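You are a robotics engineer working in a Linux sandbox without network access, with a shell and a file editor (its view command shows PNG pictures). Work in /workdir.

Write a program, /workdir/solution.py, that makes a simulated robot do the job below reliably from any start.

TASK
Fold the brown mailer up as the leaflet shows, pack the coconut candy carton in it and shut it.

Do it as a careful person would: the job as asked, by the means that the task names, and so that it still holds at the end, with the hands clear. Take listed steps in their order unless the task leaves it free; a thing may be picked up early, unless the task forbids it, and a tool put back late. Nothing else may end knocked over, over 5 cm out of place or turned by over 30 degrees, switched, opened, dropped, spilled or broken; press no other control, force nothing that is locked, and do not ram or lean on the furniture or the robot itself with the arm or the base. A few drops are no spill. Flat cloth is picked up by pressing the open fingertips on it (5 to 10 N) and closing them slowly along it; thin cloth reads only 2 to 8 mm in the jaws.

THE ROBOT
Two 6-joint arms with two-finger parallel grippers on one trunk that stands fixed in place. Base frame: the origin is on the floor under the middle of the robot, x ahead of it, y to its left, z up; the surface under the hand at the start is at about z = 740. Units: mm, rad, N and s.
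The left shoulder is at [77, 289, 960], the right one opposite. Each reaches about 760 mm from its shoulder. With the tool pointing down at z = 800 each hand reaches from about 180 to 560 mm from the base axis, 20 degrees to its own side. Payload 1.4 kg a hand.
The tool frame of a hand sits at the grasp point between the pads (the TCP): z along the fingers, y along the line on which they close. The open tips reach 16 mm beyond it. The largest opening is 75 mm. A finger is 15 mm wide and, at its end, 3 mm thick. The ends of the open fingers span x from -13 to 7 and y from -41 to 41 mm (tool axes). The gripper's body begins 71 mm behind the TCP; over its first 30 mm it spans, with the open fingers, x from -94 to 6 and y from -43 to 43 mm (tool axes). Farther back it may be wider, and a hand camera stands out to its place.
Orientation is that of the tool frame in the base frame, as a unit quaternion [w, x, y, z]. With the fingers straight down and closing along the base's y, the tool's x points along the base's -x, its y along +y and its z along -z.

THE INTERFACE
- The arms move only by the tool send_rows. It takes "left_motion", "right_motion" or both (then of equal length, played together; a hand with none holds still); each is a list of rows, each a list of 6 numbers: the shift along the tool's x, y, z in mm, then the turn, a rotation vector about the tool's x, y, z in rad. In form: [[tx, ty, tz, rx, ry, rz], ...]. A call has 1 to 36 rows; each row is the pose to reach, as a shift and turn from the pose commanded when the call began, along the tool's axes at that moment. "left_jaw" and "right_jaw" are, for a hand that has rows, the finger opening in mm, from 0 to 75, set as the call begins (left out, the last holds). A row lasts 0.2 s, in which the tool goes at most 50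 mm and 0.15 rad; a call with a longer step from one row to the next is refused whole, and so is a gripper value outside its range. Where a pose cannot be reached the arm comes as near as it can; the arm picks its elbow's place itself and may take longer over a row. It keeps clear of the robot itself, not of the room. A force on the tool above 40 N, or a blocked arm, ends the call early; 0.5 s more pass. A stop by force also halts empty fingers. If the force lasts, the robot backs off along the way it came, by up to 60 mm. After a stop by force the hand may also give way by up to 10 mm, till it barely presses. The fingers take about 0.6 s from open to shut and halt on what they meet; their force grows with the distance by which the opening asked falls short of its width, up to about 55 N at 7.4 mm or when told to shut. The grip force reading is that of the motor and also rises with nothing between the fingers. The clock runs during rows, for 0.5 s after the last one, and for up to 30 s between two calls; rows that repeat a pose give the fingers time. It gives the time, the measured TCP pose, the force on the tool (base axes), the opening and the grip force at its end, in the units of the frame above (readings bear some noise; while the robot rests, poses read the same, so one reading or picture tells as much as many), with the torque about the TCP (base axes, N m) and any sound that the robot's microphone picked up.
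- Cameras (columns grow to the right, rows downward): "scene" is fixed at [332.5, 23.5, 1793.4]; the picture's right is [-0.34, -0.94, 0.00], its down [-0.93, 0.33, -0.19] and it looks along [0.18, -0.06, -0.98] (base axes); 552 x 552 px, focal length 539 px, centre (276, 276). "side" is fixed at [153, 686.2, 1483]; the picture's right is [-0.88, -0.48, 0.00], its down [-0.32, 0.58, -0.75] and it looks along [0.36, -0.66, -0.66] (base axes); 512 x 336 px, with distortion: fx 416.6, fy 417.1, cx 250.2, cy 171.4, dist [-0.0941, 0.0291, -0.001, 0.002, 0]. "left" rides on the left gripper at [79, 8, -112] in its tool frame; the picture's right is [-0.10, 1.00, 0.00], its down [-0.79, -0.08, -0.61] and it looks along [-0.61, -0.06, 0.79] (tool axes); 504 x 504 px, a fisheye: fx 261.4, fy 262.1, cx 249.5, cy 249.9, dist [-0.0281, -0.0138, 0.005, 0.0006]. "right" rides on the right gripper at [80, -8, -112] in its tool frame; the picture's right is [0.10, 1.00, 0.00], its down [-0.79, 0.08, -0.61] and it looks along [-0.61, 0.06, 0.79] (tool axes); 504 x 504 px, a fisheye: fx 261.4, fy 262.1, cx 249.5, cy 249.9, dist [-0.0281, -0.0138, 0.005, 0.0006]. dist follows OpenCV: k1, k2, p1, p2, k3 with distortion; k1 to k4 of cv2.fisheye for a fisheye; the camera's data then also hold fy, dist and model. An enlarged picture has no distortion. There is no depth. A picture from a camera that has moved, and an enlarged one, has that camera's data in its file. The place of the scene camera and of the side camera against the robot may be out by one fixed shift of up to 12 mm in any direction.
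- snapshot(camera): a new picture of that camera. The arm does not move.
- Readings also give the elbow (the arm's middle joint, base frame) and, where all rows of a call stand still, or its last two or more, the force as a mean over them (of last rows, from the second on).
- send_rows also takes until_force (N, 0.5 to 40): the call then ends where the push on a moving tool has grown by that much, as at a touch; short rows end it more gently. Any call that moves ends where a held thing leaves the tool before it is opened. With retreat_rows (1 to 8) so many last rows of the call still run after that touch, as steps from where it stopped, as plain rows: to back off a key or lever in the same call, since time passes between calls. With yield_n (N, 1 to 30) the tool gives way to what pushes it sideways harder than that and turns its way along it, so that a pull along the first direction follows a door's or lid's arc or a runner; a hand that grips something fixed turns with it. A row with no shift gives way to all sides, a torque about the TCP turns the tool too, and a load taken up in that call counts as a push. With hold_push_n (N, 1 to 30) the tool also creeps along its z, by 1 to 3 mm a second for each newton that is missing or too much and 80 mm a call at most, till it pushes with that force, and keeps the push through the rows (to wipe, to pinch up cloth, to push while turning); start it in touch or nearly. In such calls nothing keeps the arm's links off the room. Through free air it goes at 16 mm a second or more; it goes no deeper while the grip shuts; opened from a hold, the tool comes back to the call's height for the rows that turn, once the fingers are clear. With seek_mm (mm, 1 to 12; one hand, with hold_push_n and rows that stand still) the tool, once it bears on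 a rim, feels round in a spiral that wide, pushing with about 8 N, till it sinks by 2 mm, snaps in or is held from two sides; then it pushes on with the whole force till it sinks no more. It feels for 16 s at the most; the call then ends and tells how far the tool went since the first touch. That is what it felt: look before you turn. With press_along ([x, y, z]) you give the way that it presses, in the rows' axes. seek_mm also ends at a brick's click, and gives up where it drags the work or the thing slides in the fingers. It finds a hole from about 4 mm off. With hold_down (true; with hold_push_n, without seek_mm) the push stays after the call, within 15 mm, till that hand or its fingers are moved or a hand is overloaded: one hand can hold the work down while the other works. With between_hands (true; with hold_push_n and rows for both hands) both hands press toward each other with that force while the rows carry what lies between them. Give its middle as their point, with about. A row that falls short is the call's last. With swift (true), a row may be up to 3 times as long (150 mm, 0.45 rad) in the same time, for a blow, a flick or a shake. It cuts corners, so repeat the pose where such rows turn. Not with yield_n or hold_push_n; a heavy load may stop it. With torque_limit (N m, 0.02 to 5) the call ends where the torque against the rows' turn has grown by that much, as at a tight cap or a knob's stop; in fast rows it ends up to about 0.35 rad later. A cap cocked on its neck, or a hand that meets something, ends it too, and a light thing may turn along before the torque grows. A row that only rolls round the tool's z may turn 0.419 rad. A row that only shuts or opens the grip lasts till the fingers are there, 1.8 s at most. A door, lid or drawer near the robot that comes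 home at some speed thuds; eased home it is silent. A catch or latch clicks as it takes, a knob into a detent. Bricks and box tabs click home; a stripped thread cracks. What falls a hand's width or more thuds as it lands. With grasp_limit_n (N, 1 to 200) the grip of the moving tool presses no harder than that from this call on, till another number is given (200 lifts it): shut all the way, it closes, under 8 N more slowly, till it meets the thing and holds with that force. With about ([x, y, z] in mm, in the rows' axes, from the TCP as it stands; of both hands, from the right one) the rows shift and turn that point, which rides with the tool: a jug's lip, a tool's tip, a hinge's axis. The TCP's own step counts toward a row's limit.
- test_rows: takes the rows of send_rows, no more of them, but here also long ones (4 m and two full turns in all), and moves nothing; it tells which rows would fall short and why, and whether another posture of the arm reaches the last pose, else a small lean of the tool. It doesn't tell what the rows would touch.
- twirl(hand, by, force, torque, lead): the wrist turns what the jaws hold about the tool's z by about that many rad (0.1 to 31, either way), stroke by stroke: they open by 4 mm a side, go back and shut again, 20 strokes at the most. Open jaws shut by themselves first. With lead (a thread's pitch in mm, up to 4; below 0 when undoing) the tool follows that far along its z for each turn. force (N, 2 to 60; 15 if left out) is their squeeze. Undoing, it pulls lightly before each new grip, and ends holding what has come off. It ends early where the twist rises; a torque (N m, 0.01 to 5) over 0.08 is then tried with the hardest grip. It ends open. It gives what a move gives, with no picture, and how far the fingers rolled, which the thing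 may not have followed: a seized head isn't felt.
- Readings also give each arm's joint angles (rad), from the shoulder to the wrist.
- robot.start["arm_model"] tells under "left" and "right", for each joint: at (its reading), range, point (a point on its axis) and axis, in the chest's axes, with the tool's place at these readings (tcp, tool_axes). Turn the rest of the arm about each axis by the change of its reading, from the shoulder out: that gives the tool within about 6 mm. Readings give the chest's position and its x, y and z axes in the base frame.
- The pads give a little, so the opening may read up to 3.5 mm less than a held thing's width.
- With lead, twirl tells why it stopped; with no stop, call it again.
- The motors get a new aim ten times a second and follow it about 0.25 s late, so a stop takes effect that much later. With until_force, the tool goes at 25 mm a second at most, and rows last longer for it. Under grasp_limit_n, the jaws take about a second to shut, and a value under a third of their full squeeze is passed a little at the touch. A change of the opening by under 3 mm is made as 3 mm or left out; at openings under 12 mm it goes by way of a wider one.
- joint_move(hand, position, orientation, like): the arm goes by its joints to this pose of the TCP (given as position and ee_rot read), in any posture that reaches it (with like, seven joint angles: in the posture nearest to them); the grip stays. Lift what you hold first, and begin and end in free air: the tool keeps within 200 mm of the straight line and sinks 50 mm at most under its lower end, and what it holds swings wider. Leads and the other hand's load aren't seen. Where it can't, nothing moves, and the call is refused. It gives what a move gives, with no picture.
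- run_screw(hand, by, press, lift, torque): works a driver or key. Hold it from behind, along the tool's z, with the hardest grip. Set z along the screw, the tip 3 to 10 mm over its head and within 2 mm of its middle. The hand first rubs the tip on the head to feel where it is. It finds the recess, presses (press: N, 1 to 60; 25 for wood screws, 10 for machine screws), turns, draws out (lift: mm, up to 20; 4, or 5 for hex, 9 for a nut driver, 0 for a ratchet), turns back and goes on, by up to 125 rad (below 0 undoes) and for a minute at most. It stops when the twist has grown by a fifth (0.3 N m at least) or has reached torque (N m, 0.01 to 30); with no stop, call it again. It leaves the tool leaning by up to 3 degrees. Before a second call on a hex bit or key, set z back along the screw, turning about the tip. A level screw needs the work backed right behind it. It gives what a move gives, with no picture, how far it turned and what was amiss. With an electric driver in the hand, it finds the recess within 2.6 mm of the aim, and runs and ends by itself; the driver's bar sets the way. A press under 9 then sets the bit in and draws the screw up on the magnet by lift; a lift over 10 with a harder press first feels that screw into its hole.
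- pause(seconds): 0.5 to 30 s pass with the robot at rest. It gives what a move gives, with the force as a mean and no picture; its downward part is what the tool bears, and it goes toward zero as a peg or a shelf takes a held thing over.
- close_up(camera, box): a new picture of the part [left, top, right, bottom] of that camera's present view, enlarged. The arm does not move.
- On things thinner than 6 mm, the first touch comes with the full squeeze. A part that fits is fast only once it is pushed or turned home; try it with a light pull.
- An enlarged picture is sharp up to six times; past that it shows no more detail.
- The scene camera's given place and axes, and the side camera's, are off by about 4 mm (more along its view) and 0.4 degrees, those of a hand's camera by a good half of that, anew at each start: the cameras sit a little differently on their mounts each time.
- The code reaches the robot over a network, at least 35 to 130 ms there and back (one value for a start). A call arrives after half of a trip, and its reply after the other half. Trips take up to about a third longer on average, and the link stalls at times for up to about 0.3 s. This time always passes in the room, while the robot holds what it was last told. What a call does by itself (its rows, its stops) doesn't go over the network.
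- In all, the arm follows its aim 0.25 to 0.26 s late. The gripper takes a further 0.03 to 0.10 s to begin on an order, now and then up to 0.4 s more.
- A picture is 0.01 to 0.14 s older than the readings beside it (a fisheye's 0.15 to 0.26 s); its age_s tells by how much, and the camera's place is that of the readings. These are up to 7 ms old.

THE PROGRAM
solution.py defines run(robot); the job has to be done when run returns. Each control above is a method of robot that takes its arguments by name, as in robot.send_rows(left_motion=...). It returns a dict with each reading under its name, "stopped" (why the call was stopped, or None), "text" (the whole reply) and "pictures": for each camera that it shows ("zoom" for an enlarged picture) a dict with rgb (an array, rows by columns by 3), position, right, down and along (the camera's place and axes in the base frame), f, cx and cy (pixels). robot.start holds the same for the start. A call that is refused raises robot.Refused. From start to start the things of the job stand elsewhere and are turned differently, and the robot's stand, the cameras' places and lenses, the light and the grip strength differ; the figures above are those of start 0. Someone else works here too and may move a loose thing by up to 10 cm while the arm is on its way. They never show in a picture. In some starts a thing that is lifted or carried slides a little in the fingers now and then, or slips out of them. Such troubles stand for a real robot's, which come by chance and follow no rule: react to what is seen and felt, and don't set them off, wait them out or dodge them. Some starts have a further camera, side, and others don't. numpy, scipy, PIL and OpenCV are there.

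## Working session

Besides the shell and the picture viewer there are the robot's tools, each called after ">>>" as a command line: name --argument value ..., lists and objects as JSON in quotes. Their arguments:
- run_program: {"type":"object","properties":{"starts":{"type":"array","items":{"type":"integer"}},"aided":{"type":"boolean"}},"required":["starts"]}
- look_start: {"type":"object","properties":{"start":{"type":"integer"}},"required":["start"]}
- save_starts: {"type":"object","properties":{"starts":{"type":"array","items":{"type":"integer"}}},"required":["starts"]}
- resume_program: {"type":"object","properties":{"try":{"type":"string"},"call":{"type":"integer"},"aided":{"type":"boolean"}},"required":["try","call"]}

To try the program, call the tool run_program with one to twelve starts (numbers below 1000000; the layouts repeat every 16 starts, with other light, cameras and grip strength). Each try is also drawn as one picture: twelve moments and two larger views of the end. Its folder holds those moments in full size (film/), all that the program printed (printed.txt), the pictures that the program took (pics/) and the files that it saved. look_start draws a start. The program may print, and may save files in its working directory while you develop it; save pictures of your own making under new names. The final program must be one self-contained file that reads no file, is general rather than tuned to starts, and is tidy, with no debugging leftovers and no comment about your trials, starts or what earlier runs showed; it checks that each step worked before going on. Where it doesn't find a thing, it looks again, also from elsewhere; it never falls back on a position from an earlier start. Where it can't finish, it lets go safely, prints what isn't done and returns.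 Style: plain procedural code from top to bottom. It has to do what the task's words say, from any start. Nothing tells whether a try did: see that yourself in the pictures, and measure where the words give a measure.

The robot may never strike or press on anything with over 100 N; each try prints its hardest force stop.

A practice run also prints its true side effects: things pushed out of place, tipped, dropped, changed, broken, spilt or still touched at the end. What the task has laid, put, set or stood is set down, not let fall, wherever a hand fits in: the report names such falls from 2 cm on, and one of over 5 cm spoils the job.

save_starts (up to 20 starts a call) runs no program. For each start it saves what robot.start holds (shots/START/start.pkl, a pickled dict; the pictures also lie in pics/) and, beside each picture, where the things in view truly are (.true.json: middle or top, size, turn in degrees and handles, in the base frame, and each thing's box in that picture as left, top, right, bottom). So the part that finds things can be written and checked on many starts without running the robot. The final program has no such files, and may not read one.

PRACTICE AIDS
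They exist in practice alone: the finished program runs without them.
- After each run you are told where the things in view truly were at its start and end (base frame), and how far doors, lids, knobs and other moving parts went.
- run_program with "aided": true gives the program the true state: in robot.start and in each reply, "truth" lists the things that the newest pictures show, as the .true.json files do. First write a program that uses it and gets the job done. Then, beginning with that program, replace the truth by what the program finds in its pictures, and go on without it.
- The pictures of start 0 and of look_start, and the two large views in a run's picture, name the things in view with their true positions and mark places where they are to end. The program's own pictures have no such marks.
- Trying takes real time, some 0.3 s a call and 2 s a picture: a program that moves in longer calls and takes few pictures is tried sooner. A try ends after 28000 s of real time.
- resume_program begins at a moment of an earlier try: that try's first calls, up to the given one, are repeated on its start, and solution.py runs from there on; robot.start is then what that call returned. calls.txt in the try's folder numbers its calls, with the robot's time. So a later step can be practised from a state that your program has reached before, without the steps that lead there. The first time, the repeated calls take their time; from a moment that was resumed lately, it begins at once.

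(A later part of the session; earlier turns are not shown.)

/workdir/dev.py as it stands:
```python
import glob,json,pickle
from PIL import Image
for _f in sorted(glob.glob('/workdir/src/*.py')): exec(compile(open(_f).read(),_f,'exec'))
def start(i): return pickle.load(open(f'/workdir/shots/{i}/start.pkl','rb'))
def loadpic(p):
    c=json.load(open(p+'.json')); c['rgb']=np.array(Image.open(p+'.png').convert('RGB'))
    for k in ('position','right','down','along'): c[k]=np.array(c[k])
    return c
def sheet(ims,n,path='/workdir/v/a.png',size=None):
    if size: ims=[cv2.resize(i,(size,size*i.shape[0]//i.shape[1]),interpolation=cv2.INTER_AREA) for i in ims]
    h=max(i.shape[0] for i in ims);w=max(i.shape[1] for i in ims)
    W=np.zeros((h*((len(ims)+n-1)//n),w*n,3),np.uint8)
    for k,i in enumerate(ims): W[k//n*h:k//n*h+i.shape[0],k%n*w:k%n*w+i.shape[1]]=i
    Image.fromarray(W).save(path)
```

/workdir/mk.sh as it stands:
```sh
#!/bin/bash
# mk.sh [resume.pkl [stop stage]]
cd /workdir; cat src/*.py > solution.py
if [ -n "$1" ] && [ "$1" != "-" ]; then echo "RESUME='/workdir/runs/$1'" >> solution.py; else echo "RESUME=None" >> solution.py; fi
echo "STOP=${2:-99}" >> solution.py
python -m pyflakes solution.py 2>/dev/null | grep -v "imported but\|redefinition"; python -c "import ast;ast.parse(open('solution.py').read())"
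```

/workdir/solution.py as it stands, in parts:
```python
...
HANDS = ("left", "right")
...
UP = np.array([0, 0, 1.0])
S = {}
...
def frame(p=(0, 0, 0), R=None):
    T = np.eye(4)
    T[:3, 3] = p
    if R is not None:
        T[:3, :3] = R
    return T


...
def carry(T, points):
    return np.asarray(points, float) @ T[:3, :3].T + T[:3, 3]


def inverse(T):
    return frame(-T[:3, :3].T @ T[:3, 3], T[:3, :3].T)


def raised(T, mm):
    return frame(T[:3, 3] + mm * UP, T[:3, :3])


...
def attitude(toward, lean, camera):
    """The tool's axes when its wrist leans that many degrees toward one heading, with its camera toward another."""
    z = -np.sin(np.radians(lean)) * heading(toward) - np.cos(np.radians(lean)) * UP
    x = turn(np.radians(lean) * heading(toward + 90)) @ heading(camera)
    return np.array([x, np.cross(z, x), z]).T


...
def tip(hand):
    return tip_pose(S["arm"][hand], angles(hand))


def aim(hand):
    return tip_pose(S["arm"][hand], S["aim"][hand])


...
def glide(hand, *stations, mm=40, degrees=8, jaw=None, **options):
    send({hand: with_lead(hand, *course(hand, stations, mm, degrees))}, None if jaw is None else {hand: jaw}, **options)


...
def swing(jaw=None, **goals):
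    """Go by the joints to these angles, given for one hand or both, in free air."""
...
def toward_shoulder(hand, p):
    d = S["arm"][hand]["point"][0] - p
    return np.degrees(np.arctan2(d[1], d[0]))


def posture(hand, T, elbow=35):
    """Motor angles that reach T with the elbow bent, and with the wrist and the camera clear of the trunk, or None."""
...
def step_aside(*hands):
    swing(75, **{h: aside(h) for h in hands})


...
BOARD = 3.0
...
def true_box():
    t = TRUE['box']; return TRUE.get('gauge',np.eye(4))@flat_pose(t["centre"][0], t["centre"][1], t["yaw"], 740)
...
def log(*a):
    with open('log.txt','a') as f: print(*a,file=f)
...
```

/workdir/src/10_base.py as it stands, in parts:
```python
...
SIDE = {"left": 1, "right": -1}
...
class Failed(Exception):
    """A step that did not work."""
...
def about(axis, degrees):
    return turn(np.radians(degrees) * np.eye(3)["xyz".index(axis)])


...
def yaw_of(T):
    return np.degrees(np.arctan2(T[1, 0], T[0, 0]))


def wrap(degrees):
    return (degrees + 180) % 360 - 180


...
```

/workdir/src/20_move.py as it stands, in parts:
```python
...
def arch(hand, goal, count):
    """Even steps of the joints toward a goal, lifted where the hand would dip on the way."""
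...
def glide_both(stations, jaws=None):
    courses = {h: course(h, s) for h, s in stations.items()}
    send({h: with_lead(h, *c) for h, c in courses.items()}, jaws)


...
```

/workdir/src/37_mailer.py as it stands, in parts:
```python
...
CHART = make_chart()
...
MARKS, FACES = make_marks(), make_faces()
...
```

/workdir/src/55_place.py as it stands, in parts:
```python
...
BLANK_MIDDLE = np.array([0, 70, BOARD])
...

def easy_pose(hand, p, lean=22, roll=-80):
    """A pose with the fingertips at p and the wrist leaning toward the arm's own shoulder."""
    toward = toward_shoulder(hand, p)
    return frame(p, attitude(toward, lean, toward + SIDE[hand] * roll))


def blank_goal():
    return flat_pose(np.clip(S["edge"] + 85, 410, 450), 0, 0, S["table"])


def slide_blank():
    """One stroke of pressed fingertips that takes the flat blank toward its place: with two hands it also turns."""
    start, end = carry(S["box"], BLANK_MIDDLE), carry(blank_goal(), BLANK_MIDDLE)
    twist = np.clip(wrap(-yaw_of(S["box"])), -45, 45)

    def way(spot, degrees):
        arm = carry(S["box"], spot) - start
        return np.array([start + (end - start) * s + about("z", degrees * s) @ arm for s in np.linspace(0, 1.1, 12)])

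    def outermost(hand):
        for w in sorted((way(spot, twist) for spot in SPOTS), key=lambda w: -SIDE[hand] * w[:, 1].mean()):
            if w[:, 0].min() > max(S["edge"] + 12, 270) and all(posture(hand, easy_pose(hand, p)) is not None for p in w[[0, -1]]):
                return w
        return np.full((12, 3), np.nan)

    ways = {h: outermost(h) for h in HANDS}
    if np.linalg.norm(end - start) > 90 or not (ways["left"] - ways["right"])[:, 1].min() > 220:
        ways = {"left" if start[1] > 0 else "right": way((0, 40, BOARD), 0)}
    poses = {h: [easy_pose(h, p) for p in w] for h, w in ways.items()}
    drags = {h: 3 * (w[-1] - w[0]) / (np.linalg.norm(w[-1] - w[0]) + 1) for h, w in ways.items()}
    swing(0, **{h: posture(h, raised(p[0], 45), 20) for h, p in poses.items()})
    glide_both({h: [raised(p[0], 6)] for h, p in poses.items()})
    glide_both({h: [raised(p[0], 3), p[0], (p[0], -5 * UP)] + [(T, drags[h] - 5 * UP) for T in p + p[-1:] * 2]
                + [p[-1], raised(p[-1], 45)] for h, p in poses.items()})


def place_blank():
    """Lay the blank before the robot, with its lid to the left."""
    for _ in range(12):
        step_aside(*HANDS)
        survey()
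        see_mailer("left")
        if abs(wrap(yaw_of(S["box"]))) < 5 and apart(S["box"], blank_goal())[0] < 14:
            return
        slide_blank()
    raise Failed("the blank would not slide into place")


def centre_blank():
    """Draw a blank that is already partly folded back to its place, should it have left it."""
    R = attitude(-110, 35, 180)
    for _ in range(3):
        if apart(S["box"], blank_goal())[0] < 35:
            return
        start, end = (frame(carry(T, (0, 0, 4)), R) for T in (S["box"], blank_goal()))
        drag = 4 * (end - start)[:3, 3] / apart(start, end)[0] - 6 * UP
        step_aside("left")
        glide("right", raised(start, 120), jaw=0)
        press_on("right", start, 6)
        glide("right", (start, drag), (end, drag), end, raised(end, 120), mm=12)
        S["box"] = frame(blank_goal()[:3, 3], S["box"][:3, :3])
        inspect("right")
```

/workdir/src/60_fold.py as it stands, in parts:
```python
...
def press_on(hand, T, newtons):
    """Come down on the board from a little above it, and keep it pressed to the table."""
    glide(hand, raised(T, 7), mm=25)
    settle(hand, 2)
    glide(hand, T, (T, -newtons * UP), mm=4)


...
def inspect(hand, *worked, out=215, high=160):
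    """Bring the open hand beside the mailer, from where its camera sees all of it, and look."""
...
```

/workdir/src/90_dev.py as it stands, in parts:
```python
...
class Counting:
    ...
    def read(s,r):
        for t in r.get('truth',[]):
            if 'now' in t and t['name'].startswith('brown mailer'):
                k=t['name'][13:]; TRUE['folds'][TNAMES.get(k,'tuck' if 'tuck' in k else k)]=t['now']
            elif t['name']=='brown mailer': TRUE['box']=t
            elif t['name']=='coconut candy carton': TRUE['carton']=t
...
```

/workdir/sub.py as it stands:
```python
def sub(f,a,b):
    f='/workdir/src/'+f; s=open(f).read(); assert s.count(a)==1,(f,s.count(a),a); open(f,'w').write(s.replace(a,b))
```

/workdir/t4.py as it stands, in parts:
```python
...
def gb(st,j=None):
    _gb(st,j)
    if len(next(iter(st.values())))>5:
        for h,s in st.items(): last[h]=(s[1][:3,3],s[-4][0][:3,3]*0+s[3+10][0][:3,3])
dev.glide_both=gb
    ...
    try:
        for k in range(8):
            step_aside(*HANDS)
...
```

```bash
cd /workdir && ./mk.sh 054_start102/s2.pkl 3 && cat >> solution.py <<'E'
def place_blank():
    step_aside(*HANDS); h='right'
    for name,lean,az,cam,jaw,N in (('vert',0,0,-60,0,5),('l22r0',22,-30,-30,0,5),('l22r80',22,0,80,0,5),('l22r180',22,-60,120,0,5),('vert open',0,0,-60,30,5),('l8',8,-60,-60,0,5),('l40r0',40,-30,-30,0,5),('l22r0 3N',22,-30,-30,0,3),('l22r0 9N',22,-30,-30,0,9)):
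        S['box']=true_box(); S['box'][2,3]=S['table']; p=carry(S['box'],(0,70,BOARD)); t=toward_shoulder(h,p)
        R=attitude(t-az,lean,t-cam); T=frame(p,R)
        q=posture(h,raised(T,50),20)
        if q is None: log(name,'no'); continue
        swing(jaw,right=q); glide(h,raised(T,6)); glide(h,raised(T,3),T,(T,-N*UP))
        out=[]
        for d in ((0,-50,0),(0,0,0),(40,0,0),(0,0,0)):
            a=tip(h)[:3,3]; b=true_box()
            E=frame(p+d,R); w=(p+d-aim(h)[:3,3]); w/=np.linalg.norm(w)
            glide(h,(E,0.6*N*w-N*UP),mm=10); 
            m=carry(true_box()@inverse(b),a)-a
            out.append('%.0f/%.0f'%(m@w,(tip(h)[:3,3]-a)@w))
        log(name,out); glide(h,T,raised(T,50))
E
```

```text
(no output)
```

>>> resume_program --try "054_start102" --call 66 --aided true

```text
start 102: the program ran to its end; ended at 299 s after 121 calls; force stops 0; side effects: none; picture: runs/056_start102/film.png
truly, at the start (base frame, mm): brown mailer middle [319.0, 108.0, 741.0], turned -55.0 degrees; coconut candy carton middle [356.0, -225.0, 756.0], turned -119.0 degrees; brown mailer inside top [323.0, 110.0, 743.0], turned -55.0 degrees; brown mailer back wall middle [392.0, 158.0, 741.0], turned to -0.0 degrees (shut 90.0, open 0.0); brown mailer right front ear middle [314.0, -37.0, 741.0], turned to -0.0 degrees (shut 90.0, open 0.0); brown mailer left back ear middle [325.0, 253.0, 741.0], turned to 0.0 degrees (shut 90.0, open 0.0); brown mailer left outer wall middle [250.0, 209.0, 741.0], turned to -0.0 degrees (shut 90.0, open 0.0); brown mailer lid middle [463.0, 207.0, 741.0], turned to -0.0 degrees (shut 90.0, open 0.0); brown mailer right inner wall middle [425.0, -46.0, 741.0], turned to 0.0 degrees (shut 90.0,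 open 0.0); brown mailer left lid wing middle [405.0, 293.0, 741.0], turned to 0.0 degrees (shut 90.0, open 0.0); brown mailer right wall top middle [407.0, -19.0, 741.0], turned to 0.0 degrees (shut 90.0, open 0.0); brown mailer left wall top middle [231.0, 235.0, 741.0], turned to 0.0 degrees (shut 90.0, open 0.0); brown mailer right outer wall middle [389.0, 7.0, 741.0], turned to -0.0 degrees (shut 90.0, open 0.0); brown mailer right back ear middle [457.0, 62.0, 741.0], turned to 0.0 degrees (shut 90.0, open 0.0); brown mailer front wall middle [247.0, 58.0, 741.0], turned to 0.0 degrees (shut 90.0, open 0.0); brown mailer left inner wall middle [213.0, 262.0, 741.0], turned to 0.0 degrees (shut 90.0, open 0.0)
truly, at the end (base frame, mm): brown mailer middle [364.0, 138.0, 742.0], turned -56.0 degrees; coconut candy carton middle [346.0, -429.0, 756.0], turned -180.0 degrees; brown mailer inside top [368.0, 141.0, 743.0], turned -56.0 degrees; brown mailer left inner wall middle [261.0, 294.0, 742.0], turned to 0.0 degrees (shut 90.0, open 0.0); brown mailer left wall top middle [278.0, 267.0, 742.0], turned to -0.0 degrees (shut 90.0, open 0.0); brown mailer left back ear middle [372.0, 283.0, 742.0], turned to 0.1 degrees (shut 90.0, open 0.0); brown mailer left outer wall middle [296.0, 240.0, 742.0], turned to 0.0 degrees (shut 90.0, open 0.0); brown mailer left lid wing middle [453.0, 322.0, 742.0], turned to 0.0 degrees (shut 90.0, open 0.0); brown mailer left front ear middle [228.0, 187.0, 742.0], turned to 0.0 degrees (shut 90.0, open 0.0); cross pin middle [511.0, -382.0, 754.0], turned -90.0 degrees; cross pin middle [511.0, -418.0, 754.0], turned -90.0 degrees; cross pin middle [511.0, -346.0, 754.0], turned -90.0 degrees; cross pin middle [511.0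, -454.0, 754.0], turned -90.0 degrees; pin rest middle [510.0, -400.0, 749.0], turned -90.0 degrees; brown mailer back wall middle [438.0, 187.0, 741.0], turned to 0.0 degrees (shut 90.0, open 0.0); brown mailer lid middle [510.0, 235.0, 742.0], turned to 0.0 degrees (shut 90.0, open 0.0)
truly, parts that move: brown mailer back wall turns from 90 (shut) to 0 (open) degrees: -0 at the start, -0 to -0 on the way, 0 at the end; brown mailer right front ear turns from 90 (shut) to 0 (open) degrees: -0 at the start, -0 to -0 on the way, 0 at the end; brown mailer left back ear turns from 90 (shut) to 0 (open) degrees: 0 at the start, 0 to 0.1 on the way, 0.1 at the end; brown mailer left outer wall turns from 90 (shut) to 0 (open) degrees: -0 at the start, -0 to 0.1 on the way, 0 at the end; brown mailer lid turns from 90 (shut) to 0 (open) degrees: -0 at the start, -0 to -0 on the way, 0 at the end; brown mailer right inner wall turns from 90 (shut) to 0 (open) degrees: 0 at the start, 0 to 0 on the way, 0 at the end; brown mailer left lid wing turns from 90 (shut) to 0 (open) degrees: 0 at the start, 0 to 0 on the way, 0 at the end; brown mailer right wall top turns from 90 (shut) to 0 (open) degrees: 0 at the start, 0 to 0 on the way, -0 at the end
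not done, the mailer is not packed and shut: stopped
```

```bash
cd /workdir && cut -c1-200 runs/056_start102/log.txt
```

```text
## 3 place_blank ()
vert no
l22r0 ['26/46', '23/43', '20/48', '17/46']
l22r80 ['28/51', '23/51', '21/47', '17/41']
l22r180 ['24/51', '29/51', '24/47', '19/45']
vert open no
l8 no
l40r0 ['23/46', '25/49', '21/46', '16/41']
RETRY Stopped the right hand cannot reach [429. 156. 743.]
  short left 0.2 3.4 [-23.  -6.  97.  85.  89. -25.]
  short left 0.2 3.4 [-23.  -6.  97.  85.  89. -25.]
vert no
l22r0 no
l22r80 ['29/49', '28/52', '21/44', '18/41']
RETRY Stopped the right hand cannot reach [437. 161. 743.]
  short left 0.2 3.4 [-23.  -6.  97.  85.  89. -25.]
  short left 0.2 3.4 [-23.  -6.  97.  85.  89. -25.]
vert no
l22r0 no
l22r80 ['33/55', '29/54', '21/45', '18/40']
RETRY Stopped the right hand cannot reach [432. 161. 743.]
  short left 0.2 3.4 [-23.  -6.  97.  85.  89. -25.]
  short left 0.2 3.4 [-23.  -6.  97.  85.  89. -25.]
  short right 0.2 5.1 [ 39.  74.  17.  85.  68. 112.]
vert no
l22r0 no
l22r80 ['28/52', '28/53', '20/48', '19/43']
l22r180 no
vert open no
l8 no
l40r0 ['24/47', '22/47', '21/46', '19/45']
l22r0 3N no
l22r0 9N no
== s3 call 177 t 284
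  short left 0.2 3.4 [-23.  -6.  97.  85.  89. -25.]
  short left 0.2 3.4 [-23.  -6.  97.  85.  89. -25.]
```

```bash
cd /workdir && python - <<'E'
from sub import sub
s=open('src/55_place.py').read()
a=s.index('SPOTS = '); b=s.index('def easy_pose')
s=s[:a]+'''ON_BOARD = cv2.erode((CHART >= 0).astype(np.uint8), np.ones((21, 21))) > 0


'''+s[b:]
a=s.index('def slide_blank'); b=s.index('def place_blank')
s=s[:a]+'''def stroke(hand, spots, share, twist):
    """From where to where a pressed fingertip goes to take the blank that share of its way; it follows only by half."""
    start, end = carry(S["box"], BLANK_MIDDLE), carry(blank_goal(), BLANK_MIDDLE)
    for spot in spots:
        here = carry(S["box"], spot)
        move = start + (end - start) * share + about("z", twist * share) @ (here - start) - here
        track = spot + np.linspace(-0.5, 0.8, 12)[:, None] * (move @ S["box"][:3, :3] @ about("z", twist * share / 2))
        ends = np.array([here - 0.5 * move, here + 1.5 * move])
        if (ON_BOARD[tuple(np.clip(track[:, :2] + 300, 0, 599).astype(int).T)].all() and ends[:, 0].min() > max(S["edge"] + 12, 270)
                and all(posture(hand, easy_pose(hand, p)) is not None for p in ends)):
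            return ends
    return None


def plan_strokes():
    """Strokes of both hands, which also turn the blank; while it lies too far off for that, a stroke of one."""
    start, end = carry(S["box"], BLANK_MIDDLE), carry(blank_goal(), BLANK_MIDDLE)
    spots, twist = FACES[::4, 1:] + BOARD / 2 * UP, np.clip(wrap(-yaw_of(S["box"])), -40, 40)
    for share in (1, 0.75, 0.55, 0.4) if np.linalg.norm(end - start) < 90 else ():
        outward = {h: SIDE[h] * (carry(S["box"], spots) - start)[:, 1] for h in HANDS}
        ways = {h: stroke(h, spots[np.argsort(-outward[h])[:np.sum(outward[h] > 50)]], share, twist) for h in HANDS}
        if all(w is not None for w in ways.values()) and (ways["left"] - ways["right"])[:, 1].min() > 220:
            return ways
    hand = "left" if start[1] > 0 else "right"
    for share in (1, 0.75, 0.55, 0.4, 0.25):
        way = stroke(hand, sorted(spots, key=lambda p: np.linalg.norm(p - (0, 40, 0)))[:20], share, 0)
        if way is not None:
            return {hand: way}
    raise Failed("the blank lies out of reach")


def slide_blank():
    ways = plan_strokes()
    poses = {h: [easy_pose(h, p) for p in np.linspace(*w, 14)] for h, w in ways.items()}
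    drags = {h: 3 * (w[-1] - w[0]) / (np.linalg.norm(w[-1] - w[0]) + 1) for h, w in ways.items()}
    swing(0, **{h: posture(h, raised(p[0], 45), 20) for h, p in poses.items()})
    glide_both({h: [raised(p[0], 20), raised(p[0], 6)] for h, p in poses.items()})
    glide_both({h: [raised(p[0], 3), p[0], (p[0], -5 * UP)] + [(T, drags[h] - 5 * UP) for T in p + p[-1:] * 2]
                + [p[-1], raised(p[-1], 45)] for h, p in poses.items()})


'''+s[b:]
s=s.replace('''    for _ in range(12):
        step_aside(*HANDS)''','''    for _ in range(14):
        step_aside(*HANDS)''')
a=s.index('def centre_blank')
s=s[:a]+'''def centre_blank():
    """Draw a blank that is already partly folded back to its place, should it have left it."""
    R = attitude(-110, 35, 180)
    for _ in range(5):
        here, move = carry(S["box"], (0, 0, 4)), (blank_goal() - S["box"])[:3, 3]
        if np.linalg.norm(move) < 35:
            return
        move *= min(1, 50 / np.linalg.norm(move))
        start, end, drag = frame(here - 0.5 * move, R), frame(here + 1.5 * move, R), 3 * move / np.linalg.norm(move) - 5 * UP
        step_aside("left")
        glide("right", raised(start, 120), jaw=0)
        press_on("right", start, 5)
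        glide("right", (start, drag), (end, drag), end, raised(end, 120), mm=12)
        S["box"] = frame(S["box"][:3, 3] + move, S["box"][:3, :3])
        inspect("right")
'''
open('src/55_place.py','w').write(s)
t=open('t4.py').read()
t=t.replace("s[3+10][0][:3,3])","s[3+13][0][:3,3]); a,b=last[h]; last[h]=(a+(b-a)/4,a+(b-a)*3/4)").replace("range(8)","range(12)")
open('t4.py','w').write(t)
E
time python t4.py 2>&1 | cut -c1-220
```

```text
# 0
    ['2:410,0,-0']
# 1
    ['1:351,32,-57', '2:390,3,-17', '2:410,-0,0']
# 2
    ['2:410,-0,-0']
# 3
    ['1:340,75,-94', '2:342,55,-78', '2:352,31,-56', '2:391,3,-16', '2:410,0,0']
# 4
    ['2:410,0,-0']
# 5
    ['1:342,88,-105', '2:340,69,-89', '2:343,50,-73', '2:356,26,-51', '2:397,1,-11', '2:410,-0,0']
# 6
    ['2:392,2,-15', '2:410,0,-0']
# 7
    ['1:340,68,-88', '2:343,48,-72', '2:356,25,-50', '2:398,1,-10', '2:410,-0,0']
# 8
    ['1:342,87,-104', '2:340,68,-88', '2:346,42,-66', '2:361,20,-44', '2:405,0,-4']
# 9
    ['1:356,26,-51', '2:397,1,-11', '2:410,-0,0']
# 10
    ['1:342,55,-78', '2:352,31,-56', '2:391,3,-16', '2:410,0,0']
# 11
    ['2:406,19,-55', '2:422,4,-25', '2:447,-0,0']
# 12
    ['1:341,60,-82', '2:349,35,-60', '2:375,9,-30', '2:410,0,-0']
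# 13
    ['1:353,110,-125', '2:342,86,-103', '2:340,66,-87', '2:347,40,-65', '2:362,19,-43', '2:406,0,-3']
# 14
    ['1:341,80,-98', '2:341,60,-82', '2:349,35,-60', '2:375,9,-30', '2:410,0,-0']
# 15
    ['1:357,24,-49', '2:399,1,-9', '2:410,0,0']
real	0m45.108s
user	0m45.172s
sys	0m0.068s
```

```bash
cd /workdir
./mk.sh
```

```text
(no output)
```

>>> run_program --starts '[102,109,110,107]' --aided true

```text
start 102: the program ran to its end; ended at 1156 s after 835 calls; force stops 1, the hardest at 40 N; side effects: none; picture: runs/057_start102/film.png
truly, at the start (base frame, mm): brown mailer middle [319.0, 108.0, 741.0], turned -55.0 degrees; coconut candy carton middle [356.0, -225.0, 756.0], turned -119.0 degrees; brown mailer inside top [323.0, 110.0, 743.0], turned -55.0 degrees; brown mailer back wall middle [392.0, 158.0, 741.0], turned to -0.0 degrees (shut 90.0, open 0.0); brown mailer right front ear middle [314.0, -37.0, 741.0], turned to -0.0 degrees (shut 90.0, open 0.0); brown mailer left back ear middle [325.0, 253.0, 741.0], turned to 0.0 degrees (shut 90.0, open 0.0); brown mailer left outer wall middle [250.0, 209.0, 741.0], turned to -0.0 degrees (shut 90.0, open 0.0); brown mailer lid middle [463.0, 207.0, 741.0], turned to -0.0 degrees (shut 90.0, open 0.0); brown mailer right inner wall middle [425.0, -46.0, 741.0], turned to 0.0 degrees (shut 90.0, open 0.0); brown mailer left lid wing middle [405.0, 293.0, 741.0], turned to 0.0 degrees (shut 90.0, open 0.0); brown mailer right wall top middle [407.0, -19.0, 741.0], turned to 0.0 degrees (shut 90.0, open 0.0); brown mailer left wall top middle [231.0, 235.0, 741.0], turned to 0.0 degrees (shut 90.0, open 0.0); brown mailer right outer wall middle [389.0, 7.0, 741.0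], turned to -0.0 degrees (shut 90.0, open 0.0); brown mailer right back ear middle [457.0, 62.0, 741.0], turned to 0.0 degrees (shut 90.0, open 0.0); brown mailer front wall middle [247.0, 58.0, 741.0], turned to 0.0 degrees (shut 90.0, open 0.0); brown mailer left inner wall middle [213.0, 262.0, 741.0], turned to 0.0 degrees (shut 90.0, open 0.0)
truly, at the end (base frame, mm): brown mailer middle [429.0, -16.0, 741.0], turned -90.0 degrees; coconut candy carton middle [427.0, -24.0, 759.0], turned -91.0 degrees; cross pin middle [511.0, -382.0, 754.0], turned -90.0 degrees; cross pin middle [511.0, -418.0, 754.0], turned -90.0 degrees; cross pin middle [512.0, -345.0, 754.0], turned -90.0 degrees; cross pin middle [511.0, -454.0, 754.0], turned -90.0 degrees; pin rest middle [510.0, -400.0, 749.0], turned -90.0 degrees; brown mailer right wall top middle [429.0, -106.0, 799.0], turned to 93.4 degrees (shut 90.0, open 0.0); brown mailer right front ear middle [395.0, -106.0, 769.0], turned to 89.5 degrees (shut 90.0, open 0.0); brown mailer right outer wall middle [429.0, -109.0, 771.0], turned to 89.5 degrees (shut 90.0, open 0.0); brown mailer right lid wing middle [426.0, -94.0, 786.0], turned to 98.9 degrees (shut 90.0, open 0.0); brown mailer right inner wall middle [429.0, -102.0, 771.0], turned to 85.9 degrees (shut 90.0, open 0.0); press spindle middle [615.0, -445.0, 788.0], turned 0.0 degrees; brown mailer right back ear middle [461.0, -106.0, 769.0], turned to 89.5 degrees (shut 90.0, open 0.0); brown mailer left wall top middle [429.0, 75.0, 799.0], turned to 93.8 degrees (shut 90.0, open 0.0); brown mailer left front ear middle [395.0, 74.0, 769.0], turned to 89.5 degrees (shut 90.0, open 0.0)
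truly, parts that move: brown mailer back wall turns from 90 (shut) to 0 (open) degrees: -0 at the start, -0.3 to 144.9 on the way, 90.8 at the end; brown mailer right front ear turns from 90 (shut) to 0 (open) degrees: -0 at the start, -25.3 to 160.9 on the way, 89.5 at the end; brown mailer left back ear turns from 90 (shut) to 0 (open) degrees: 0 at the start, -23.7 to 151 on the way, 89.5 at the end; brown mailer left outer wall turns from 90 (shut) to 0 (open) degrees: -0 at the start, -0 to 90.4 on the way, 89.5 at the end; brown mailer lid turns from 90 (shut) to 0 (open) degrees: -0 at the start, -54.5 to 91.5 on the way, 82.1 at the end; brown mailer right inner wall turns from 90 (shut) to 0 (open) degrees: 0 at the start, 0 to 100.5 on the way, 85.9 at the end; brown mailer left lid wing turns from 90 (shut) to 0 (open) degrees: 0 at the start, -1.5 to 172 on the way, 100.1 at the end; brown mailer right wall top turns from 90 (shut) to 0 (open) degrees: 0 at the start, -0.1 to 98.2 on the way, 93.4 at the end
not done, the mailer is not packed and shut: the lid would not stay shut

start 109: the program ran to its end; ended at 1080 s after 720 calls; force stops 0; side effects: none; picture: runs/057_start109/film.png
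truly, at the start (base frame, mm): brown mailer middle [409.0, -20.0, 741.0], turned -125.0 degrees; coconut candy carton middle [400.0, -361.0, 756.0], turned -125.0 degrees; brown mailer inside top [412.0, -23.0, 743.0], turned -125.0 degrees; brown mailer right inner wall middle [301.0, -173.0, 741.0], turned to 0.0 degrees (shut 90.0, open 0.0); brown mailer right wall top middle [319.0, -147.0, 741.0], turned to 0.0 degrees (shut 90.0, open 0.0); brown mailer right outer wall middle [338.0, -120.0, 741.0], turned to -0.0 degrees (shut 90.0, open 0.0); brown mailer right back ear middle [412.0, -165.0, 741.0], turned to 0.0 degrees (shut 90.0, open 0.0); brown mailer right front ear middle [271.0, -65.0, 741.0], turned to -0.0 degrees (shut 90.0, open 0.0); brown mailer right lid wing middle [492.0, -206.0, 741.0], turned to 0.0 degrees (shut 90.0, open 0.0); brown mailer back wall middle [481.0, -71.0, 741.0], turned to -0.0 degrees (shut 90.0, open 0.0); brown mailer lid middle [551.0, -121.0, 741.0], turned to -0.0 degrees (shut 90.0, open 0.0); brown mailer front wall middle [337.0, 30.0, 741.0], turned to 0.0 degrees (shut 90.0, open 0.0); cross pin middle [561.0, -396.0, 754.0], turned -90.0 degrees; cross pin middle [561.0, -432.0, 754.0], turned -90.0 degrees; brown mailer left front ear middle [405.0, 125.0, 741.0], turned to -0.0 degrees (shut 90.0, open 0.0); brown mailer tuck flap middle [619.0, -169.0, 741.0], turned to -0.0 degrees (shut 90.0, open 0.0)
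truly, at the end (base frame, mm): brown mailer middle [450.0, -40.0, 741.0], turned -91.0 degrees; coconut candy carton middle [453.0, -41.0, 759.0], turned -92.0 degrees; cross pin middle [561.0, -396.0, 754.0], turned -90.0 degrees; cross pin middle [561.0, -432.0, 754.0], turned -90.0 degrees; cross pin middle [561.0, -468.0, 754.0], turned -90.0 degrees; cross pin middle [561.0, -504.0, 754.0], turned -90.0 degrees; brown mailer right wall top middle [449.0, -130.0, 799.0], turned to 93.3 degrees (shut 90.0, open 0.0); brown mailer right front ear middle [416.0, -129.0, 770.0], turned to 89.5 degrees (shut 90.0, open 0.0); pin rest middle [560.0, -450.0, 749.0], turned -90.0 degrees; brown mailer right outer wall middle [449.0, -133.0, 771.0], turned to 89.5 degrees (shut 90.0, open 0.0); brown mailer right inner wall middle [449.0, -126.0, 771.0], turned to 85.9 degrees (shut 90.0, open 0.0); brown mailer right lid wing middle [449.0, -118.0, 777.0], turned to 99.5 degrees (shut 90.0, open 0.0); brown mailer right back ear middle [481.0, -130.0, 769.0], turned to 89.5 degrees (shut 90.0, open 0.0); brown mailer left wall top middle [451.0, 51.0, 800.0], turned to 89.5 degrees (shut 90.0, open 0.0); brown mailer front wall middle [391.0, -39.0, 770.0], turned to 89.3 degrees (shut 90.0, open 0.0); brown mailer tuck flap middle [394.0, -39.0, 770.0], turned to 88.9 degrees (shut 90.0, open 0.0)
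truly, parts that move: brown mailer right inner wall turns from 90 (shut) to 0 (open) degrees: 0 at the start, -0.2 to 100.7 on the way, 85.9 at the end; brown mailer right wall top turns from 90 (shut) to 0 (open) degrees: 0 at the start, -0.2 to 98.9 on the way, 93.3 at the end; brown mailer right outer wall turns from 90 (shut) to 0 (open) degrees: -0 at the start, -0 to 90.6 on the way, 89.5 at the end; brown mailer right back ear turns from 90 (shut) to 0 (open) degrees: 0 at the start, -19.9 to 151.1 on the way, 89.5 at the end; brown mailer right front ear turns from 90 (shut) to 0 (open) degrees: -0 at the start, -19.2 to 161.1 on the way, 89.5 at the end; brown mailer right lid wing turns from 90 (shut) to 0 (open) degrees: 0 at the start, 0 to 172 on the way, 99.5 at the end; brown mailer back wall turns from 90 (shut) to 0 (open) degrees: -0 at the start, -0.3 to 143.5 on the way, 91.1 at the end; brown mailer lid turns from 90 (shut) to 0 (open) degrees: -0 at the start, -56.3 to 91.2 on the way, 90.7 at the end
done: the mailer is folded, packed and shut

start 110: the program ran to its end; ended at 1124 s after 738 calls; force stops 0; side effects: none; picture: runs/057_start110/film.png
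truly, at the start (base frame, mm): brown mailer middle [420.0, 320.0, 741.0], turned -98.0 degrees; coconut candy carton middle [710.0, 30.0, 756.0], turned -115.0 degrees; brown mailer inside top [424.0, 320.0, 743.0], turned -98.0 degrees; brown mailer front wall middle [334.0, 332.0, 741.0], turned to 0.0 degrees (shut 90.0, open 0.0); brown mailer right front ear middle [319.0, 217.0, 741.0], turned to -0.0 degrees (shut 90.0, open 0.0); brown mailer right outer wall middle [404.0, 199.0, 741.0], turned to -0.0 degrees (shut 90.0, open 0.0); brown mailer left front ear middle [350.0, 447.0, 741.0], turned to -0.0 degrees (shut 90.0, open 0.0); brown mailer right wall top middle [400.0, 167.0, 741.0], turned to 0.0 degrees (shut 90.0, open 0.0); brown mailer right inner wall middle [396.0, 135.0, 741.0], turned to 0.0 degrees (shut 90.0, open 0.0); brown mailer left outer wall middle [437.0, 442.0, 741.0], turned to -0.0 degrees (shut 90.0, open 0.0); brown mailer back wall middle [508.0, 308.0, 741.0], turned to -0.0 degrees (shut 90.0, open 0.0); brown mailer right back ear middle [491.0, 194.0, 741.0], turned to 0.0 degrees (shut 90.0, open 0.0); brown mailer left wall top middle [441.0, 474.0, 741.0], turned to 0.0 degrees (shut 90.0, open 0.0); cross pin middle [611.0, -304.0, 754.0], turned -90.0 degrees; cross pin middle [611.0, -268.0, 754.0], turned -90.0 degrees; cross pin middle [611.0, -232.0, 754.0], turned -90.0 degrees
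truly, at the end (base frame, mm): brown mailer middle [442.0, -29.0, 741.0], turned -90.0 degrees; coconut candy carton middle [437.0, -37.0, 759.0], turned -90.0 degrees; brown mailer right wall top middle [442.0, -120.0, 799.0], turned to 93.5 degrees (shut 90.0, open 0.0); brown mailer right front ear middle [409.0, -119.0, 769.0], turned to 89.5 degrees (shut 90.0, open 0.0); brown mailer right outer wall middle [442.0, -123.0, 771.0], turned to 89.5 degrees (shut 90.0, open 0.0); brown mailer right lid wing middle [439.0, -108.0, 786.0], turned to 99.1 degrees (shut 90.0, open 0.0); brown mailer right inner wall middle [442.0, -116.0, 771.0], turned to 85.8 degrees (shut 90.0, open 0.0); brown mailer right back ear middle [475.0, -119.0, 769.0], turned to 89.5 degrees (shut 90.0, open 0.0); cross pin middle [611.0, -304.0, 754.0], turned -90.0 degrees; cross pin middle [611.0, -268.0, 754.0], turned -90.0 degrees; cross pin middle [611.0, -232.0, 754.0], turned -90.0 degrees; brown mailer left wall top middle [442.0, 61.0, 799.0], turned to 94.0 degrees (shut 90.0, open 0.0); brown mailer left front ear middle [409.0, 61.0, 769.0], turned to 89.5 degrees (shut 90.0, open 0.0); brown mailer tuck flap middle [386.0, -29.0, 788.0], turned to 96.5 degrees (shut 90.0, open 0.0); brown mailer front wall middle [383.0, -29.0, 770.0], turned to 89.4 degrees (shut 90.0, open 0.0); pin rest middle [610.0, -250.0, 749.0], turned -90.0 degrees
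truly, parts that move: brown mailer front wall turns from 90 (shut) to 0 (open) degrees: 0 at the start, 0 to 147.1 on the way, 89.4 at the end; brown mailer right front ear turns from 90 (shut) to 0 (open) degrees: -0 at the start, -28.3 to 162.3 on the way, 89.5 at the end; brown mailer right outer wall turns from 90 (shut) to 0 (open) degrees: -0 at the start, -0 to 90.5 on the way, 89.5 at the end; brown mailer left front ear turns from 90 (shut) to 0 (open) degrees: -0 at the start, -28.3 to 158.1 on the way, 89.5 at the end; brown mailer right wall top turns from 90 (shut) to 0 (open) degrees: 0 at the start, -0.1 to 98.5 on the way, 93.5 at the end; brown mailer right inner wall turns from 90 (shut) to 0 (open) degrees: 0 at the start, 0 to 100.8 on the way, 85.8 at the end; brown mailer left outer wall turns from 90 (shut) to 0 (open) degrees: -0 at the start, -0.2 to 90.5 on the way, 89.5 at the end; brown mailer back wall turns from 90 (shut) to 0 (open) degrees: -0 at the start, -0.4 to 144.7 on the way, 90.8 at the end
done: the mailer is folded, packed and shut

start 107: the program ran to its end; ended at 794 s after 503 calls; force stops 0; side effects: none; picture: runs/057_start107/film.png
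truly, at the start (base frame, mm): brown mailer middle [443.0, 19.0, 741.0], turned -85.0 degrees; coconut candy carton middle [644.0, -161.0, 756.0], turned 1.0 degrees; brown mailer inside top [447.0, 19.0, 743.0], turned -85.0 degrees; brown mailer left front ear middle [346.0, 126.0, 741.0], turned to -0.0 degrees (shut 90.0, open 0.0); brown mailer front wall middle [355.0, 11.0, 741.0], turned to -0.0 degrees (shut 90.0, open 0.0); brown mailer left outer wall middle [432.0, 141.0, 741.0], turned to -0.0 degrees (shut 90.0, open 0.0); brown mailer left wall top middle [429.0, 173.0, 741.0], turned to 0.0 degrees (shut 90.0, open 0.0); brown mailer left inner wall middle [426.0, 204.0, 741.0], turned to 0.0 degrees (shut 90.0, open 0.0); brown mailer left back ear middle [519.0, 142.0, 741.0], turned to 0.0 degrees (shut 90.0, open 0.0); brown mailer right front ear middle [367.0, -105.0, 741.0], turned to -0.0 degrees (shut 90.0, open 0.0); brown mailer back wall middle [530.0, 26.0, 741.0], turned to -0.0 degrees (shut 90.0, open 0.0); brown mailer right outer wall middle [454.0, -103.0, 741.0], turned to -0.0 degrees (shut 90.0, open 0.0); brown mailer right wall top middle [456.0, -136.0, 741.0], turned to 0.0 degrees (shut 90.0, open 0.0); brown mailer left lid wing middle [608.0, 137.0, 741.0], turned to 0.0 degrees (shut 90.0, open 0.0); brown mailer right back ear middle [539.0, -89.0, 741.0], turned to 0.0 degrees (shut 90.0, open 0.0); brown mailer lid middle [616.0, 34.0, 741.0], turned to -0.0 degrees (shut 90.0, open 0.0)
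truly, at the end (base frame, mm): brown mailer middle [439.0, 5.0, 741.0], turned -90.0 degrees; coconut candy carton middle [444.0, -436.0, 756.0], turned -1.0 degrees; brown mailer inside top [443.0, 5.0, 743.0], turned -90.0 degrees; brown mailer left inner wall middle [439.0, 160.0, 812.0], turned to 1.3 degrees (shut 90.0, open 0.0); brown mailer left wall top middle [439.0, 140.0, 787.0], turned to 1.2 degrees (shut 90.0, open 0.0); brown mailer left outer wall middle [439.0, 118.0, 763.0], turned to 48.2 degrees (shut 90.0, open 0.0); brown mailer left front ear middle [406.0, 97.0, 769.0], turned to 86.3 degrees (shut 90.0, open 0.0); brown mailer left lid wing middle [510.0, 109.0, 858.0], turned to 0.0 degrees (shut 90.0, open 0.0); brown mailer right wall top middle [440.0, -85.0, 800.0], turned to 77.1 degrees (shut 90.0, open 0.0); brown mailer right front ear middle [407.0, -85.0, 769.0], turned to 89.5 degrees (shut 90.0, open 0.0); brown mailer right lid wing middle [511.0, -98.0, 858.0], turned to 1.4 degrees (shut 90.0, open 0.0); brown mailer right outer wall middle [440.0, -88.0, 771.0], turned to 89.6 degrees (shut 90.0, open 0.0); brown mailer left back ear middle [475.0, 96.0, 772.0], turned to 89.4 degrees (shut 90.0, open 0.0); brown mailer right inner wall middle [440.0, -81.0, 773.0], turned to 102.1 degrees (shut 90.0, open 0.0); brown mailer right back ear middle [476.0, -85.0, 772.0], turned to 89.5 degrees (shut 90.0, open 0.0); cross pin middle [661.0, -396.0, 754.0], turned -90.0 degrees
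truly, parts that move: brown mailer left front ear turns from 90 (shut) to 0 (open) degrees: -0 at the start, -24.5 to 157.5 on the way, 86.3 at the end; brown mailer front wall turns from 90 (shut) to 0 (open) degrees: -0 at the start, -0 to 145.2 on the way, 89.7 at the end; brown mailer left outer wall turns from 90 (shut) to 0 (open) degrees: -0 at the start, -0.6 to 90.5 on the way, 48.2 at the end; brown mailer left wall top turns from 90 (shut) to 0 (open) degrees: 0 at the start, 0 to 8.7 on the way, 1.2 at the end; brown mailer left inner wall turns from 90 (shut) to 0 (open) degrees: 0 at the start, 0 to 7.4 on the way, 1.3 at the end; brown mailer left back ear turns from 90 (shut) to 0 (open) degrees: 0 at the start, -15.9 to 152.6 on the way, 89.4 at the end; brown mailer right front ear turns from 90 (shut) to 0 (open) degrees: -0 at the start, -24.5 to 163.6 on the way, 89.5 at the end; brown mailer back wall turns from 90 (shut) to 0 (open) degrees: -0 at the start, -0.2 to 142.1 on the way, 83.5 at the end
not done, the mailer is not packed and shut: the right inner wall would not lock
```

```bash
cd /workdir
for s in 109 110 102; do echo "=== $s"; sed -n '/## 18/,$p' runs/057_start$s/log.txt | grep -v "short" | cut -c1-150 | head -34; done
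```

```text
=== 109
## 18 shut_lid ()
look678 0.31 [err 0.2 -3.7 0.9 lid -11/-8 tuck 76/69 Lwing 105/99] l -214,-71,162.7 F-0,-4,-2  449,-39,741 -91
look683 0.30 [err 0.5 2.2 0.9 lid -8/-8 tuck 73/69] r 217,-70,157.0 F-0,4,0 tuck=69 
look687 0.31 [err 0.2 -3.3 0.9 lid -10/-8 tuck 75/69 Lwing 106/99] l -214,-72,163.3 F-1,-4,-1  
look696 0.28 [err 0.3 1.9 0.7 lid -8/-8 tuck 75/69] r 216,-73,156.0 F-1,-1,-0  
== held call 696 t 1040
engaged r 7,33,153.0 F1,3,6 back=90 lid=1 tuck=116 
narrow r 8,29,152.7 F0,5,6 lid=8 450,-40,741 -91
lid 30 r 10,-18,118.8 F-3,4,2 lid=40 449,-40,741 -91
lid 50 r 9,-31,97.3 F0,0,4 lid=54 
lid 63 r 10,-37,81.7 F-0,-2,5 lid=64 
lid 71 r 11,-37,69.1 F0,-3,5 lid=72 450,-40,741 -91
rolled r 10,-47,71.9 F1,-3,1 lid=79 tuck=99 
pressed r 13,-60,53.3 F1,-4,13 back=91 lid=91 tuck=89 
look715 0.33 [err -0.2 -0.1 1.5 lid 92/91 tuck 82/89] r 217,-69,159.0 F1,4,1  
look719 0.34 [err -0.8 -1.3 1.0 lid 93/91 tuck 80/89] l -215,-65,161.3 F-1,4,1  
== s18 call 719 t 1076
END {'name': 'coconut candy carton', 'centre': [453.0, -41.0, 759.0], 'size': [110.0, 52.0, 32.0], 'yaw': -92.0, 'tilt': 0, 'foot_top_z': [743.0, 775.
=== 110
## 18 shut_lid ()
look661 0.32 [err 1.1 -2.2 0.4 lid -7/-6] l -213,-72,160.4 F-1,1,2  439,-28,741 -89
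look666 0.30 [err 0.5 -0.7 0.4 lid -7/-6 tuck 90/84 Rwing 95/99] r 215,-73,156.7 F1,3,0  
look670 0.33 [err -0.4 -1.5 0.4 lid -7/-6 tuck 88/84] l -215,-71,158.6 F2,-5,-2  
look679 0.30 [err -0.0 -0.7 0.5 lid -7/-6 tuck 88/84] r 215,-72,157.4 F2,3,-0  
== held call 679 t 1033
engaged r 8,36,154.5 F0,4,5 lid=1 tuck=116 
narrow r 8,30,153.3 F0,4,6 Ltop=94 lid=8 
lid 30 r 9,-18,118.9 F-4,4,2 lid=42 tuck=114 439,-29,741 -89
lid 50 r 8,-29,99.1 F-1,-0,3 lid=54 tuck=116 
lid 63 r 10,-35,80.6 F-0,-1,4 lid=66 tuck=114 440,-29,741 -89
lid 71 r 9,-32,72.4 F0,-0,5 lid=70 445,-29,741 -89
rolled r 10,-50,70.2 F3,-3,2 lid=81 tuck=97 443,-29,741 -90
pressed r 13,-62,54.1 F3,-5,14 lid=91 tuck=88 442,-29,741 -90
look698 0.34 [err -0.1 -0.7 0.9 lid 83/82 tuck 91/97 Rwing 103/99] r 216,-71,157.0 F0,5,0 lid=82 tuck=97 443,-29,741 -90
look702 0.38 [err -0.1 -1.3 0.8 lid 83/82 tuck 100/97 Rwing 103/99] l -215,-67,159.7 F-0,3,2  
RETRY Failed the lid would not stay shut
look706 0.38 [err -0.0 -1.4 0.8 lid 83/82 Rwing 103/99] l -215,-69,158.3 F-0,4,-0  
look715 0.36 [err 0.1 -1.1 0.7 lid 83/82 Rwing 106/99] r 217,-70,158.0 F-2,-4,-1 back=91 
== held call 715 t 1082
engaged r 4,-38,81.2 F3,-5,1  443,-29,742 -90
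narrow r 2,-24,78.5 F-1,2,2 tuck=96 
lid 30 r 20,-25,105.0 F-2,4,-0  
lid 50 r 20,-38,83.1 F-1,-0,3 lid=84 443,-29,741 -89
lid 63 r 19,-36,74.0 F1,-0,2 lid=90 tuck=90 443,-29,742 -89
lid 71 r 13,-30,73.1 F1,1,3 lid=91 tuck=88 
rolled r 14,-56,64.6 F3,-4,1 lid=86 tuck=94 442,-30,741 -90
pressed r 16,-63,54.4 F2,-7,16 lid=92 tuck=88 
look733 0.34 [err 0.1 -0.7 0.4 lid 82/82 tuck 91/96 Rwing 107/99] r 217,-69,155.8 F0,5,0 lid=82 tuck=96 442,-29,741 -90
look737 0.34 [err 0.2 -0.5 0.5 lid 91/82 tuck 90/96 Rwing 107/99] l -215,-70,159.3 F-0,4,0  
== s18 call 737 t 1119
END {'name': 'coconut candy carton', 'centre': [437.0, -37.0, 759.0], 'size': [110.0, 52.0, 32.0], 'yaw': -90.0, 'tilt': 0, 'foot_top_z': [743.0, 775.
=== 102
## 18 shut_lid ()
look681 0.34 [err 0.3 -1.6 -0.0 lid -10/-8] l -214,-67,160.2 F-1,5,-0  427,-26,741 -88
look686 0.32 [err 0.8 -0.6 -0.0 lid -9/-8] r 214,-79,162.3 F0,4,1  
look690 0.34 [err -0.0 -0.7 -0.1 lid -10/-8] l -217,-64,160.6 F1,5,1  
look699 0.32 [err 0.3 -1.0 -0.0 lid -9/-8] r 213,-80,162.5 F-1,-3,0  
== held call 699 t 969
engaged r 5,35,151.8 F1,3,7 lid=3 Ltop=95 tuck=116 
narrow r 5,33,152.7 F1,5,6 lid=8 428,-26,741 -88
lid 30 r 4,14,149.3 F-1,6,7 back=88 lid=19 430,-25,741 -91
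lid 50 r 0,4,146.9 F2,-1,9 lid=20 Lwing=104 
lid 63 r -3,-6,129.7 F1,-2,10 Lwing=105 431,-25,741 -91
lid 71 r -4,-5,128.2 F1,-1,10  
rolled r -4,-5,133.8 F5,-8,21 back=85 lid=21 Linner=85 437,-22,741 -89
pressed r 30,-76,29.1 F0,-1,2 lid=4 Lwing=100 437,-15,741 -89
look718 0.32 [err 0.2 -0.2 -0.1 lid 3/4 tuck 84/85 Lwing 95/100 Rwing 103/99] r 214,-77,159.5 F0,4,1 tuck=85 
look722 0.34 [err -0.4 -1.4 -0.2 lid 3/4 tuck 88/85] l -217,-67,161.8 F0,4,1  
RETRY Failed the lid would not stay shut
look726 0.34 [err -0.6 -1.2 -0.1 lid 3/4] l -216,-68,160.1 F-0,4,0  
look735 0.34 [err -0.2 -1.6 -0.3 lid 2/4 tuck 89/85 Lwing 94/100 Rwing 104/99] r 215,-72,158.2 F0,-5,-1 back=89 
== held call 735 t 1015
engaged r 10,26,148.1 F0,-1,4 back=90 lid=8 tuck=116 
narrow r 9,20,146.7 F-2,6,4 lid=15 
lid 30 r 10,-15,123.0 F-2,4,3 back=91 lid=39 tuck=113 
lid 50 r 9,-27,104.0 F-0,1,3 lid=50 tuck=116 
lid 63 r 11,-35,82.2 F0,-2,4 lid=64 tuck=114 
lid 71 r 10,-35,72.1 F0,-2,3 lid=71 tuck=116 
rolled r 11,-45,71.8 F3,-2,2 lid=79 Lwing=103 tuck=99 
pressed r 15,-58,53.3 F2,-5,15 lid=91 Lwing=100 tuck=88 
look753 0.37 [err -0.0 -1.3 -0.3 lid 82/81 tuck 88/97 Lwing 94/100 Rwing 106/99] r 218,-72,158.6 F1,4,1 lid=81 tuck=97 
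look757 0.37 [err -0.2 -1.6 -0.3 lid 83/81 tuck 88/97 Lwing 96/100 Rwing 106/99] l -218,-67,160.5 F-1,4,2  
RETRY Failed the lid would not stay shut
look761 0.37 [err -0.2 -1.5 -0.4 lid 82/81 tuck 88/97 Rwing 106/99] l -218,-67,159.8 F-1,5,0  
look770 0.36 [err 0.0 -1.4 -0.5 lid 84/82 tuck 88/97 Rwing 108/99] r 218,-74,157.5 F1,2,-0  
== held call 770 t 1060
```

```bash
cd /workdir && for s in 107 109; do echo "=== $s"; sed -n '/## 12/,/## 13/p' runs/057_start$s/log.txt | grep -v "short" | cut -c1-170 | head -24; done; grep -H "RETRY\|restart" runs/057_*/log.txt | cut -c10-170
```

```text
=== 107
## 12 lock_side ('right',)
look478 0.28 [err 1.5 -1.8 -0.1 back 82/81 Rbe 94/86] r 215,-71,161.1 F1,4,0 back=81 lid=1 Rwing=2 
roll r 83,-2,59.0 F1,-0,5 Router=91 Rtop=72 Rbe=93 Rinner=22 443,1,741 -90
down r 85,-2,47.4 F-1,1,6 back=83 Rtop=79 Rbe=94 Rinner=39 
astride r 80,0,21.9 F4,-4,3 Rfe=93 back=84 Rtop=90 Rbe=93 Rinner=68 
pinch 11.2 30.0 r 88,-4,16.6 F2,-1,27 Rfe=90 Rtop=77 Rbe=90 Rinner=103 443,2,741 -90
open r 81,6,89.2 F1,-0,-1 Router=90 Rinner=102 443,2,742 -90
look493 0.30 [err 2.0 -1.1 0.3 back 84/83 Rfe 99/90 Router 92/90 Rtop 84/77 Rinner 31/102] r 218,-71,160.5 F-1,-0,-3  
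RETRY Failed the right inner wall would not lock
RETRY Failed the right inner wall would not lock
RETRY Failed the right inner wall would not lock
RETRY Failed the right inner wall would not lock
FAILED the right inner wall would not lock 493 {'name': 'coconut candy carton', 'centre': [444.0, -436.0, 756.0], 'size': [110.0, 52.0, 32.0], 'yaw': -1.0, 'tilt': 0, 'fo
=== 109
## 12 lock_side ('right',)
look487 0.28 [err 0.1 -0.4 0.0 back 86/84 Rfe 101/95 Rbe 94/87] r 214,-69,159.4 F2,4,1 Rwing=1 back=84 lid=1 
roll r 79,-2,59.6 F1,1,4 Rinner=12 Rtop=79 Router=90 Rbe=92 447,-3,741 -90
down r 81,-2,47.7 F-1,1,5 Rinner=18 Rtop=91 Rbe=90 
astride r 82,1,22.9 F5,-6,3 Rinner=58 Rtop=99 Rfe=90 back=86 
   HEARD 496 ['heard: click, click']
pinch 11.5 31.3 r 90,-4,16.4 F3,-3,26 Rinner=101 Rtop=80 448,-2,741 -90
open r 80,3,88.0 F0,1,-2 Rinner=100 Louter=46 
look502 0.30 [err 3.2 -0.4 0.4 back 91/87 Rfe 98/90 Rbe 94/90 Router 94/90 Rtop 93/80 Rinner 100/100] r 215,-71,160.9 F-2,-0,-2 back=87 Lbe=84 
seated r 80,-2,53.5 F1,1,17 Rinner=86 Rtop=94 
look510 0.30 [err -0.3 0.3 0.5 back 87/88] r 214,-73,160.9 F0,2,-0  448,-2,742 -90
== s12 call 510 t 806
## 13 lock_side ('left',)
start102/log.txt:RETRY Stopped a move ended early: stopped in row 4 (left hand): the force on the tool passed its limit at 40 N (the readings are from after the 
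start102/log.txt:RETRY Failed the lid would not stay shut
start102/log.txt:RETRY Failed the lid would not stay shut
start102/log.txt:RETRY Failed the lid would not stay shut
start102/log.txt:RETRY Failed the lid would not stay shut
start107/log.txt:RETRY Stopped the left hand cannot reach [412. 302. 943.]
start107/log.txt:RETRY Failed the right inner wall would not lock
start107/log.txt:RETRY Failed the right inner wall would not lock
start107/log.txt:RETRY Failed the right inner wall would not lock
start107/log.txt:RETRY Failed the right inner wall would not lock
start109/log.txt:RETRY Failed the left side wall would not come up
start110/log.txt:RETRY Failed the lid would not stay shut
```

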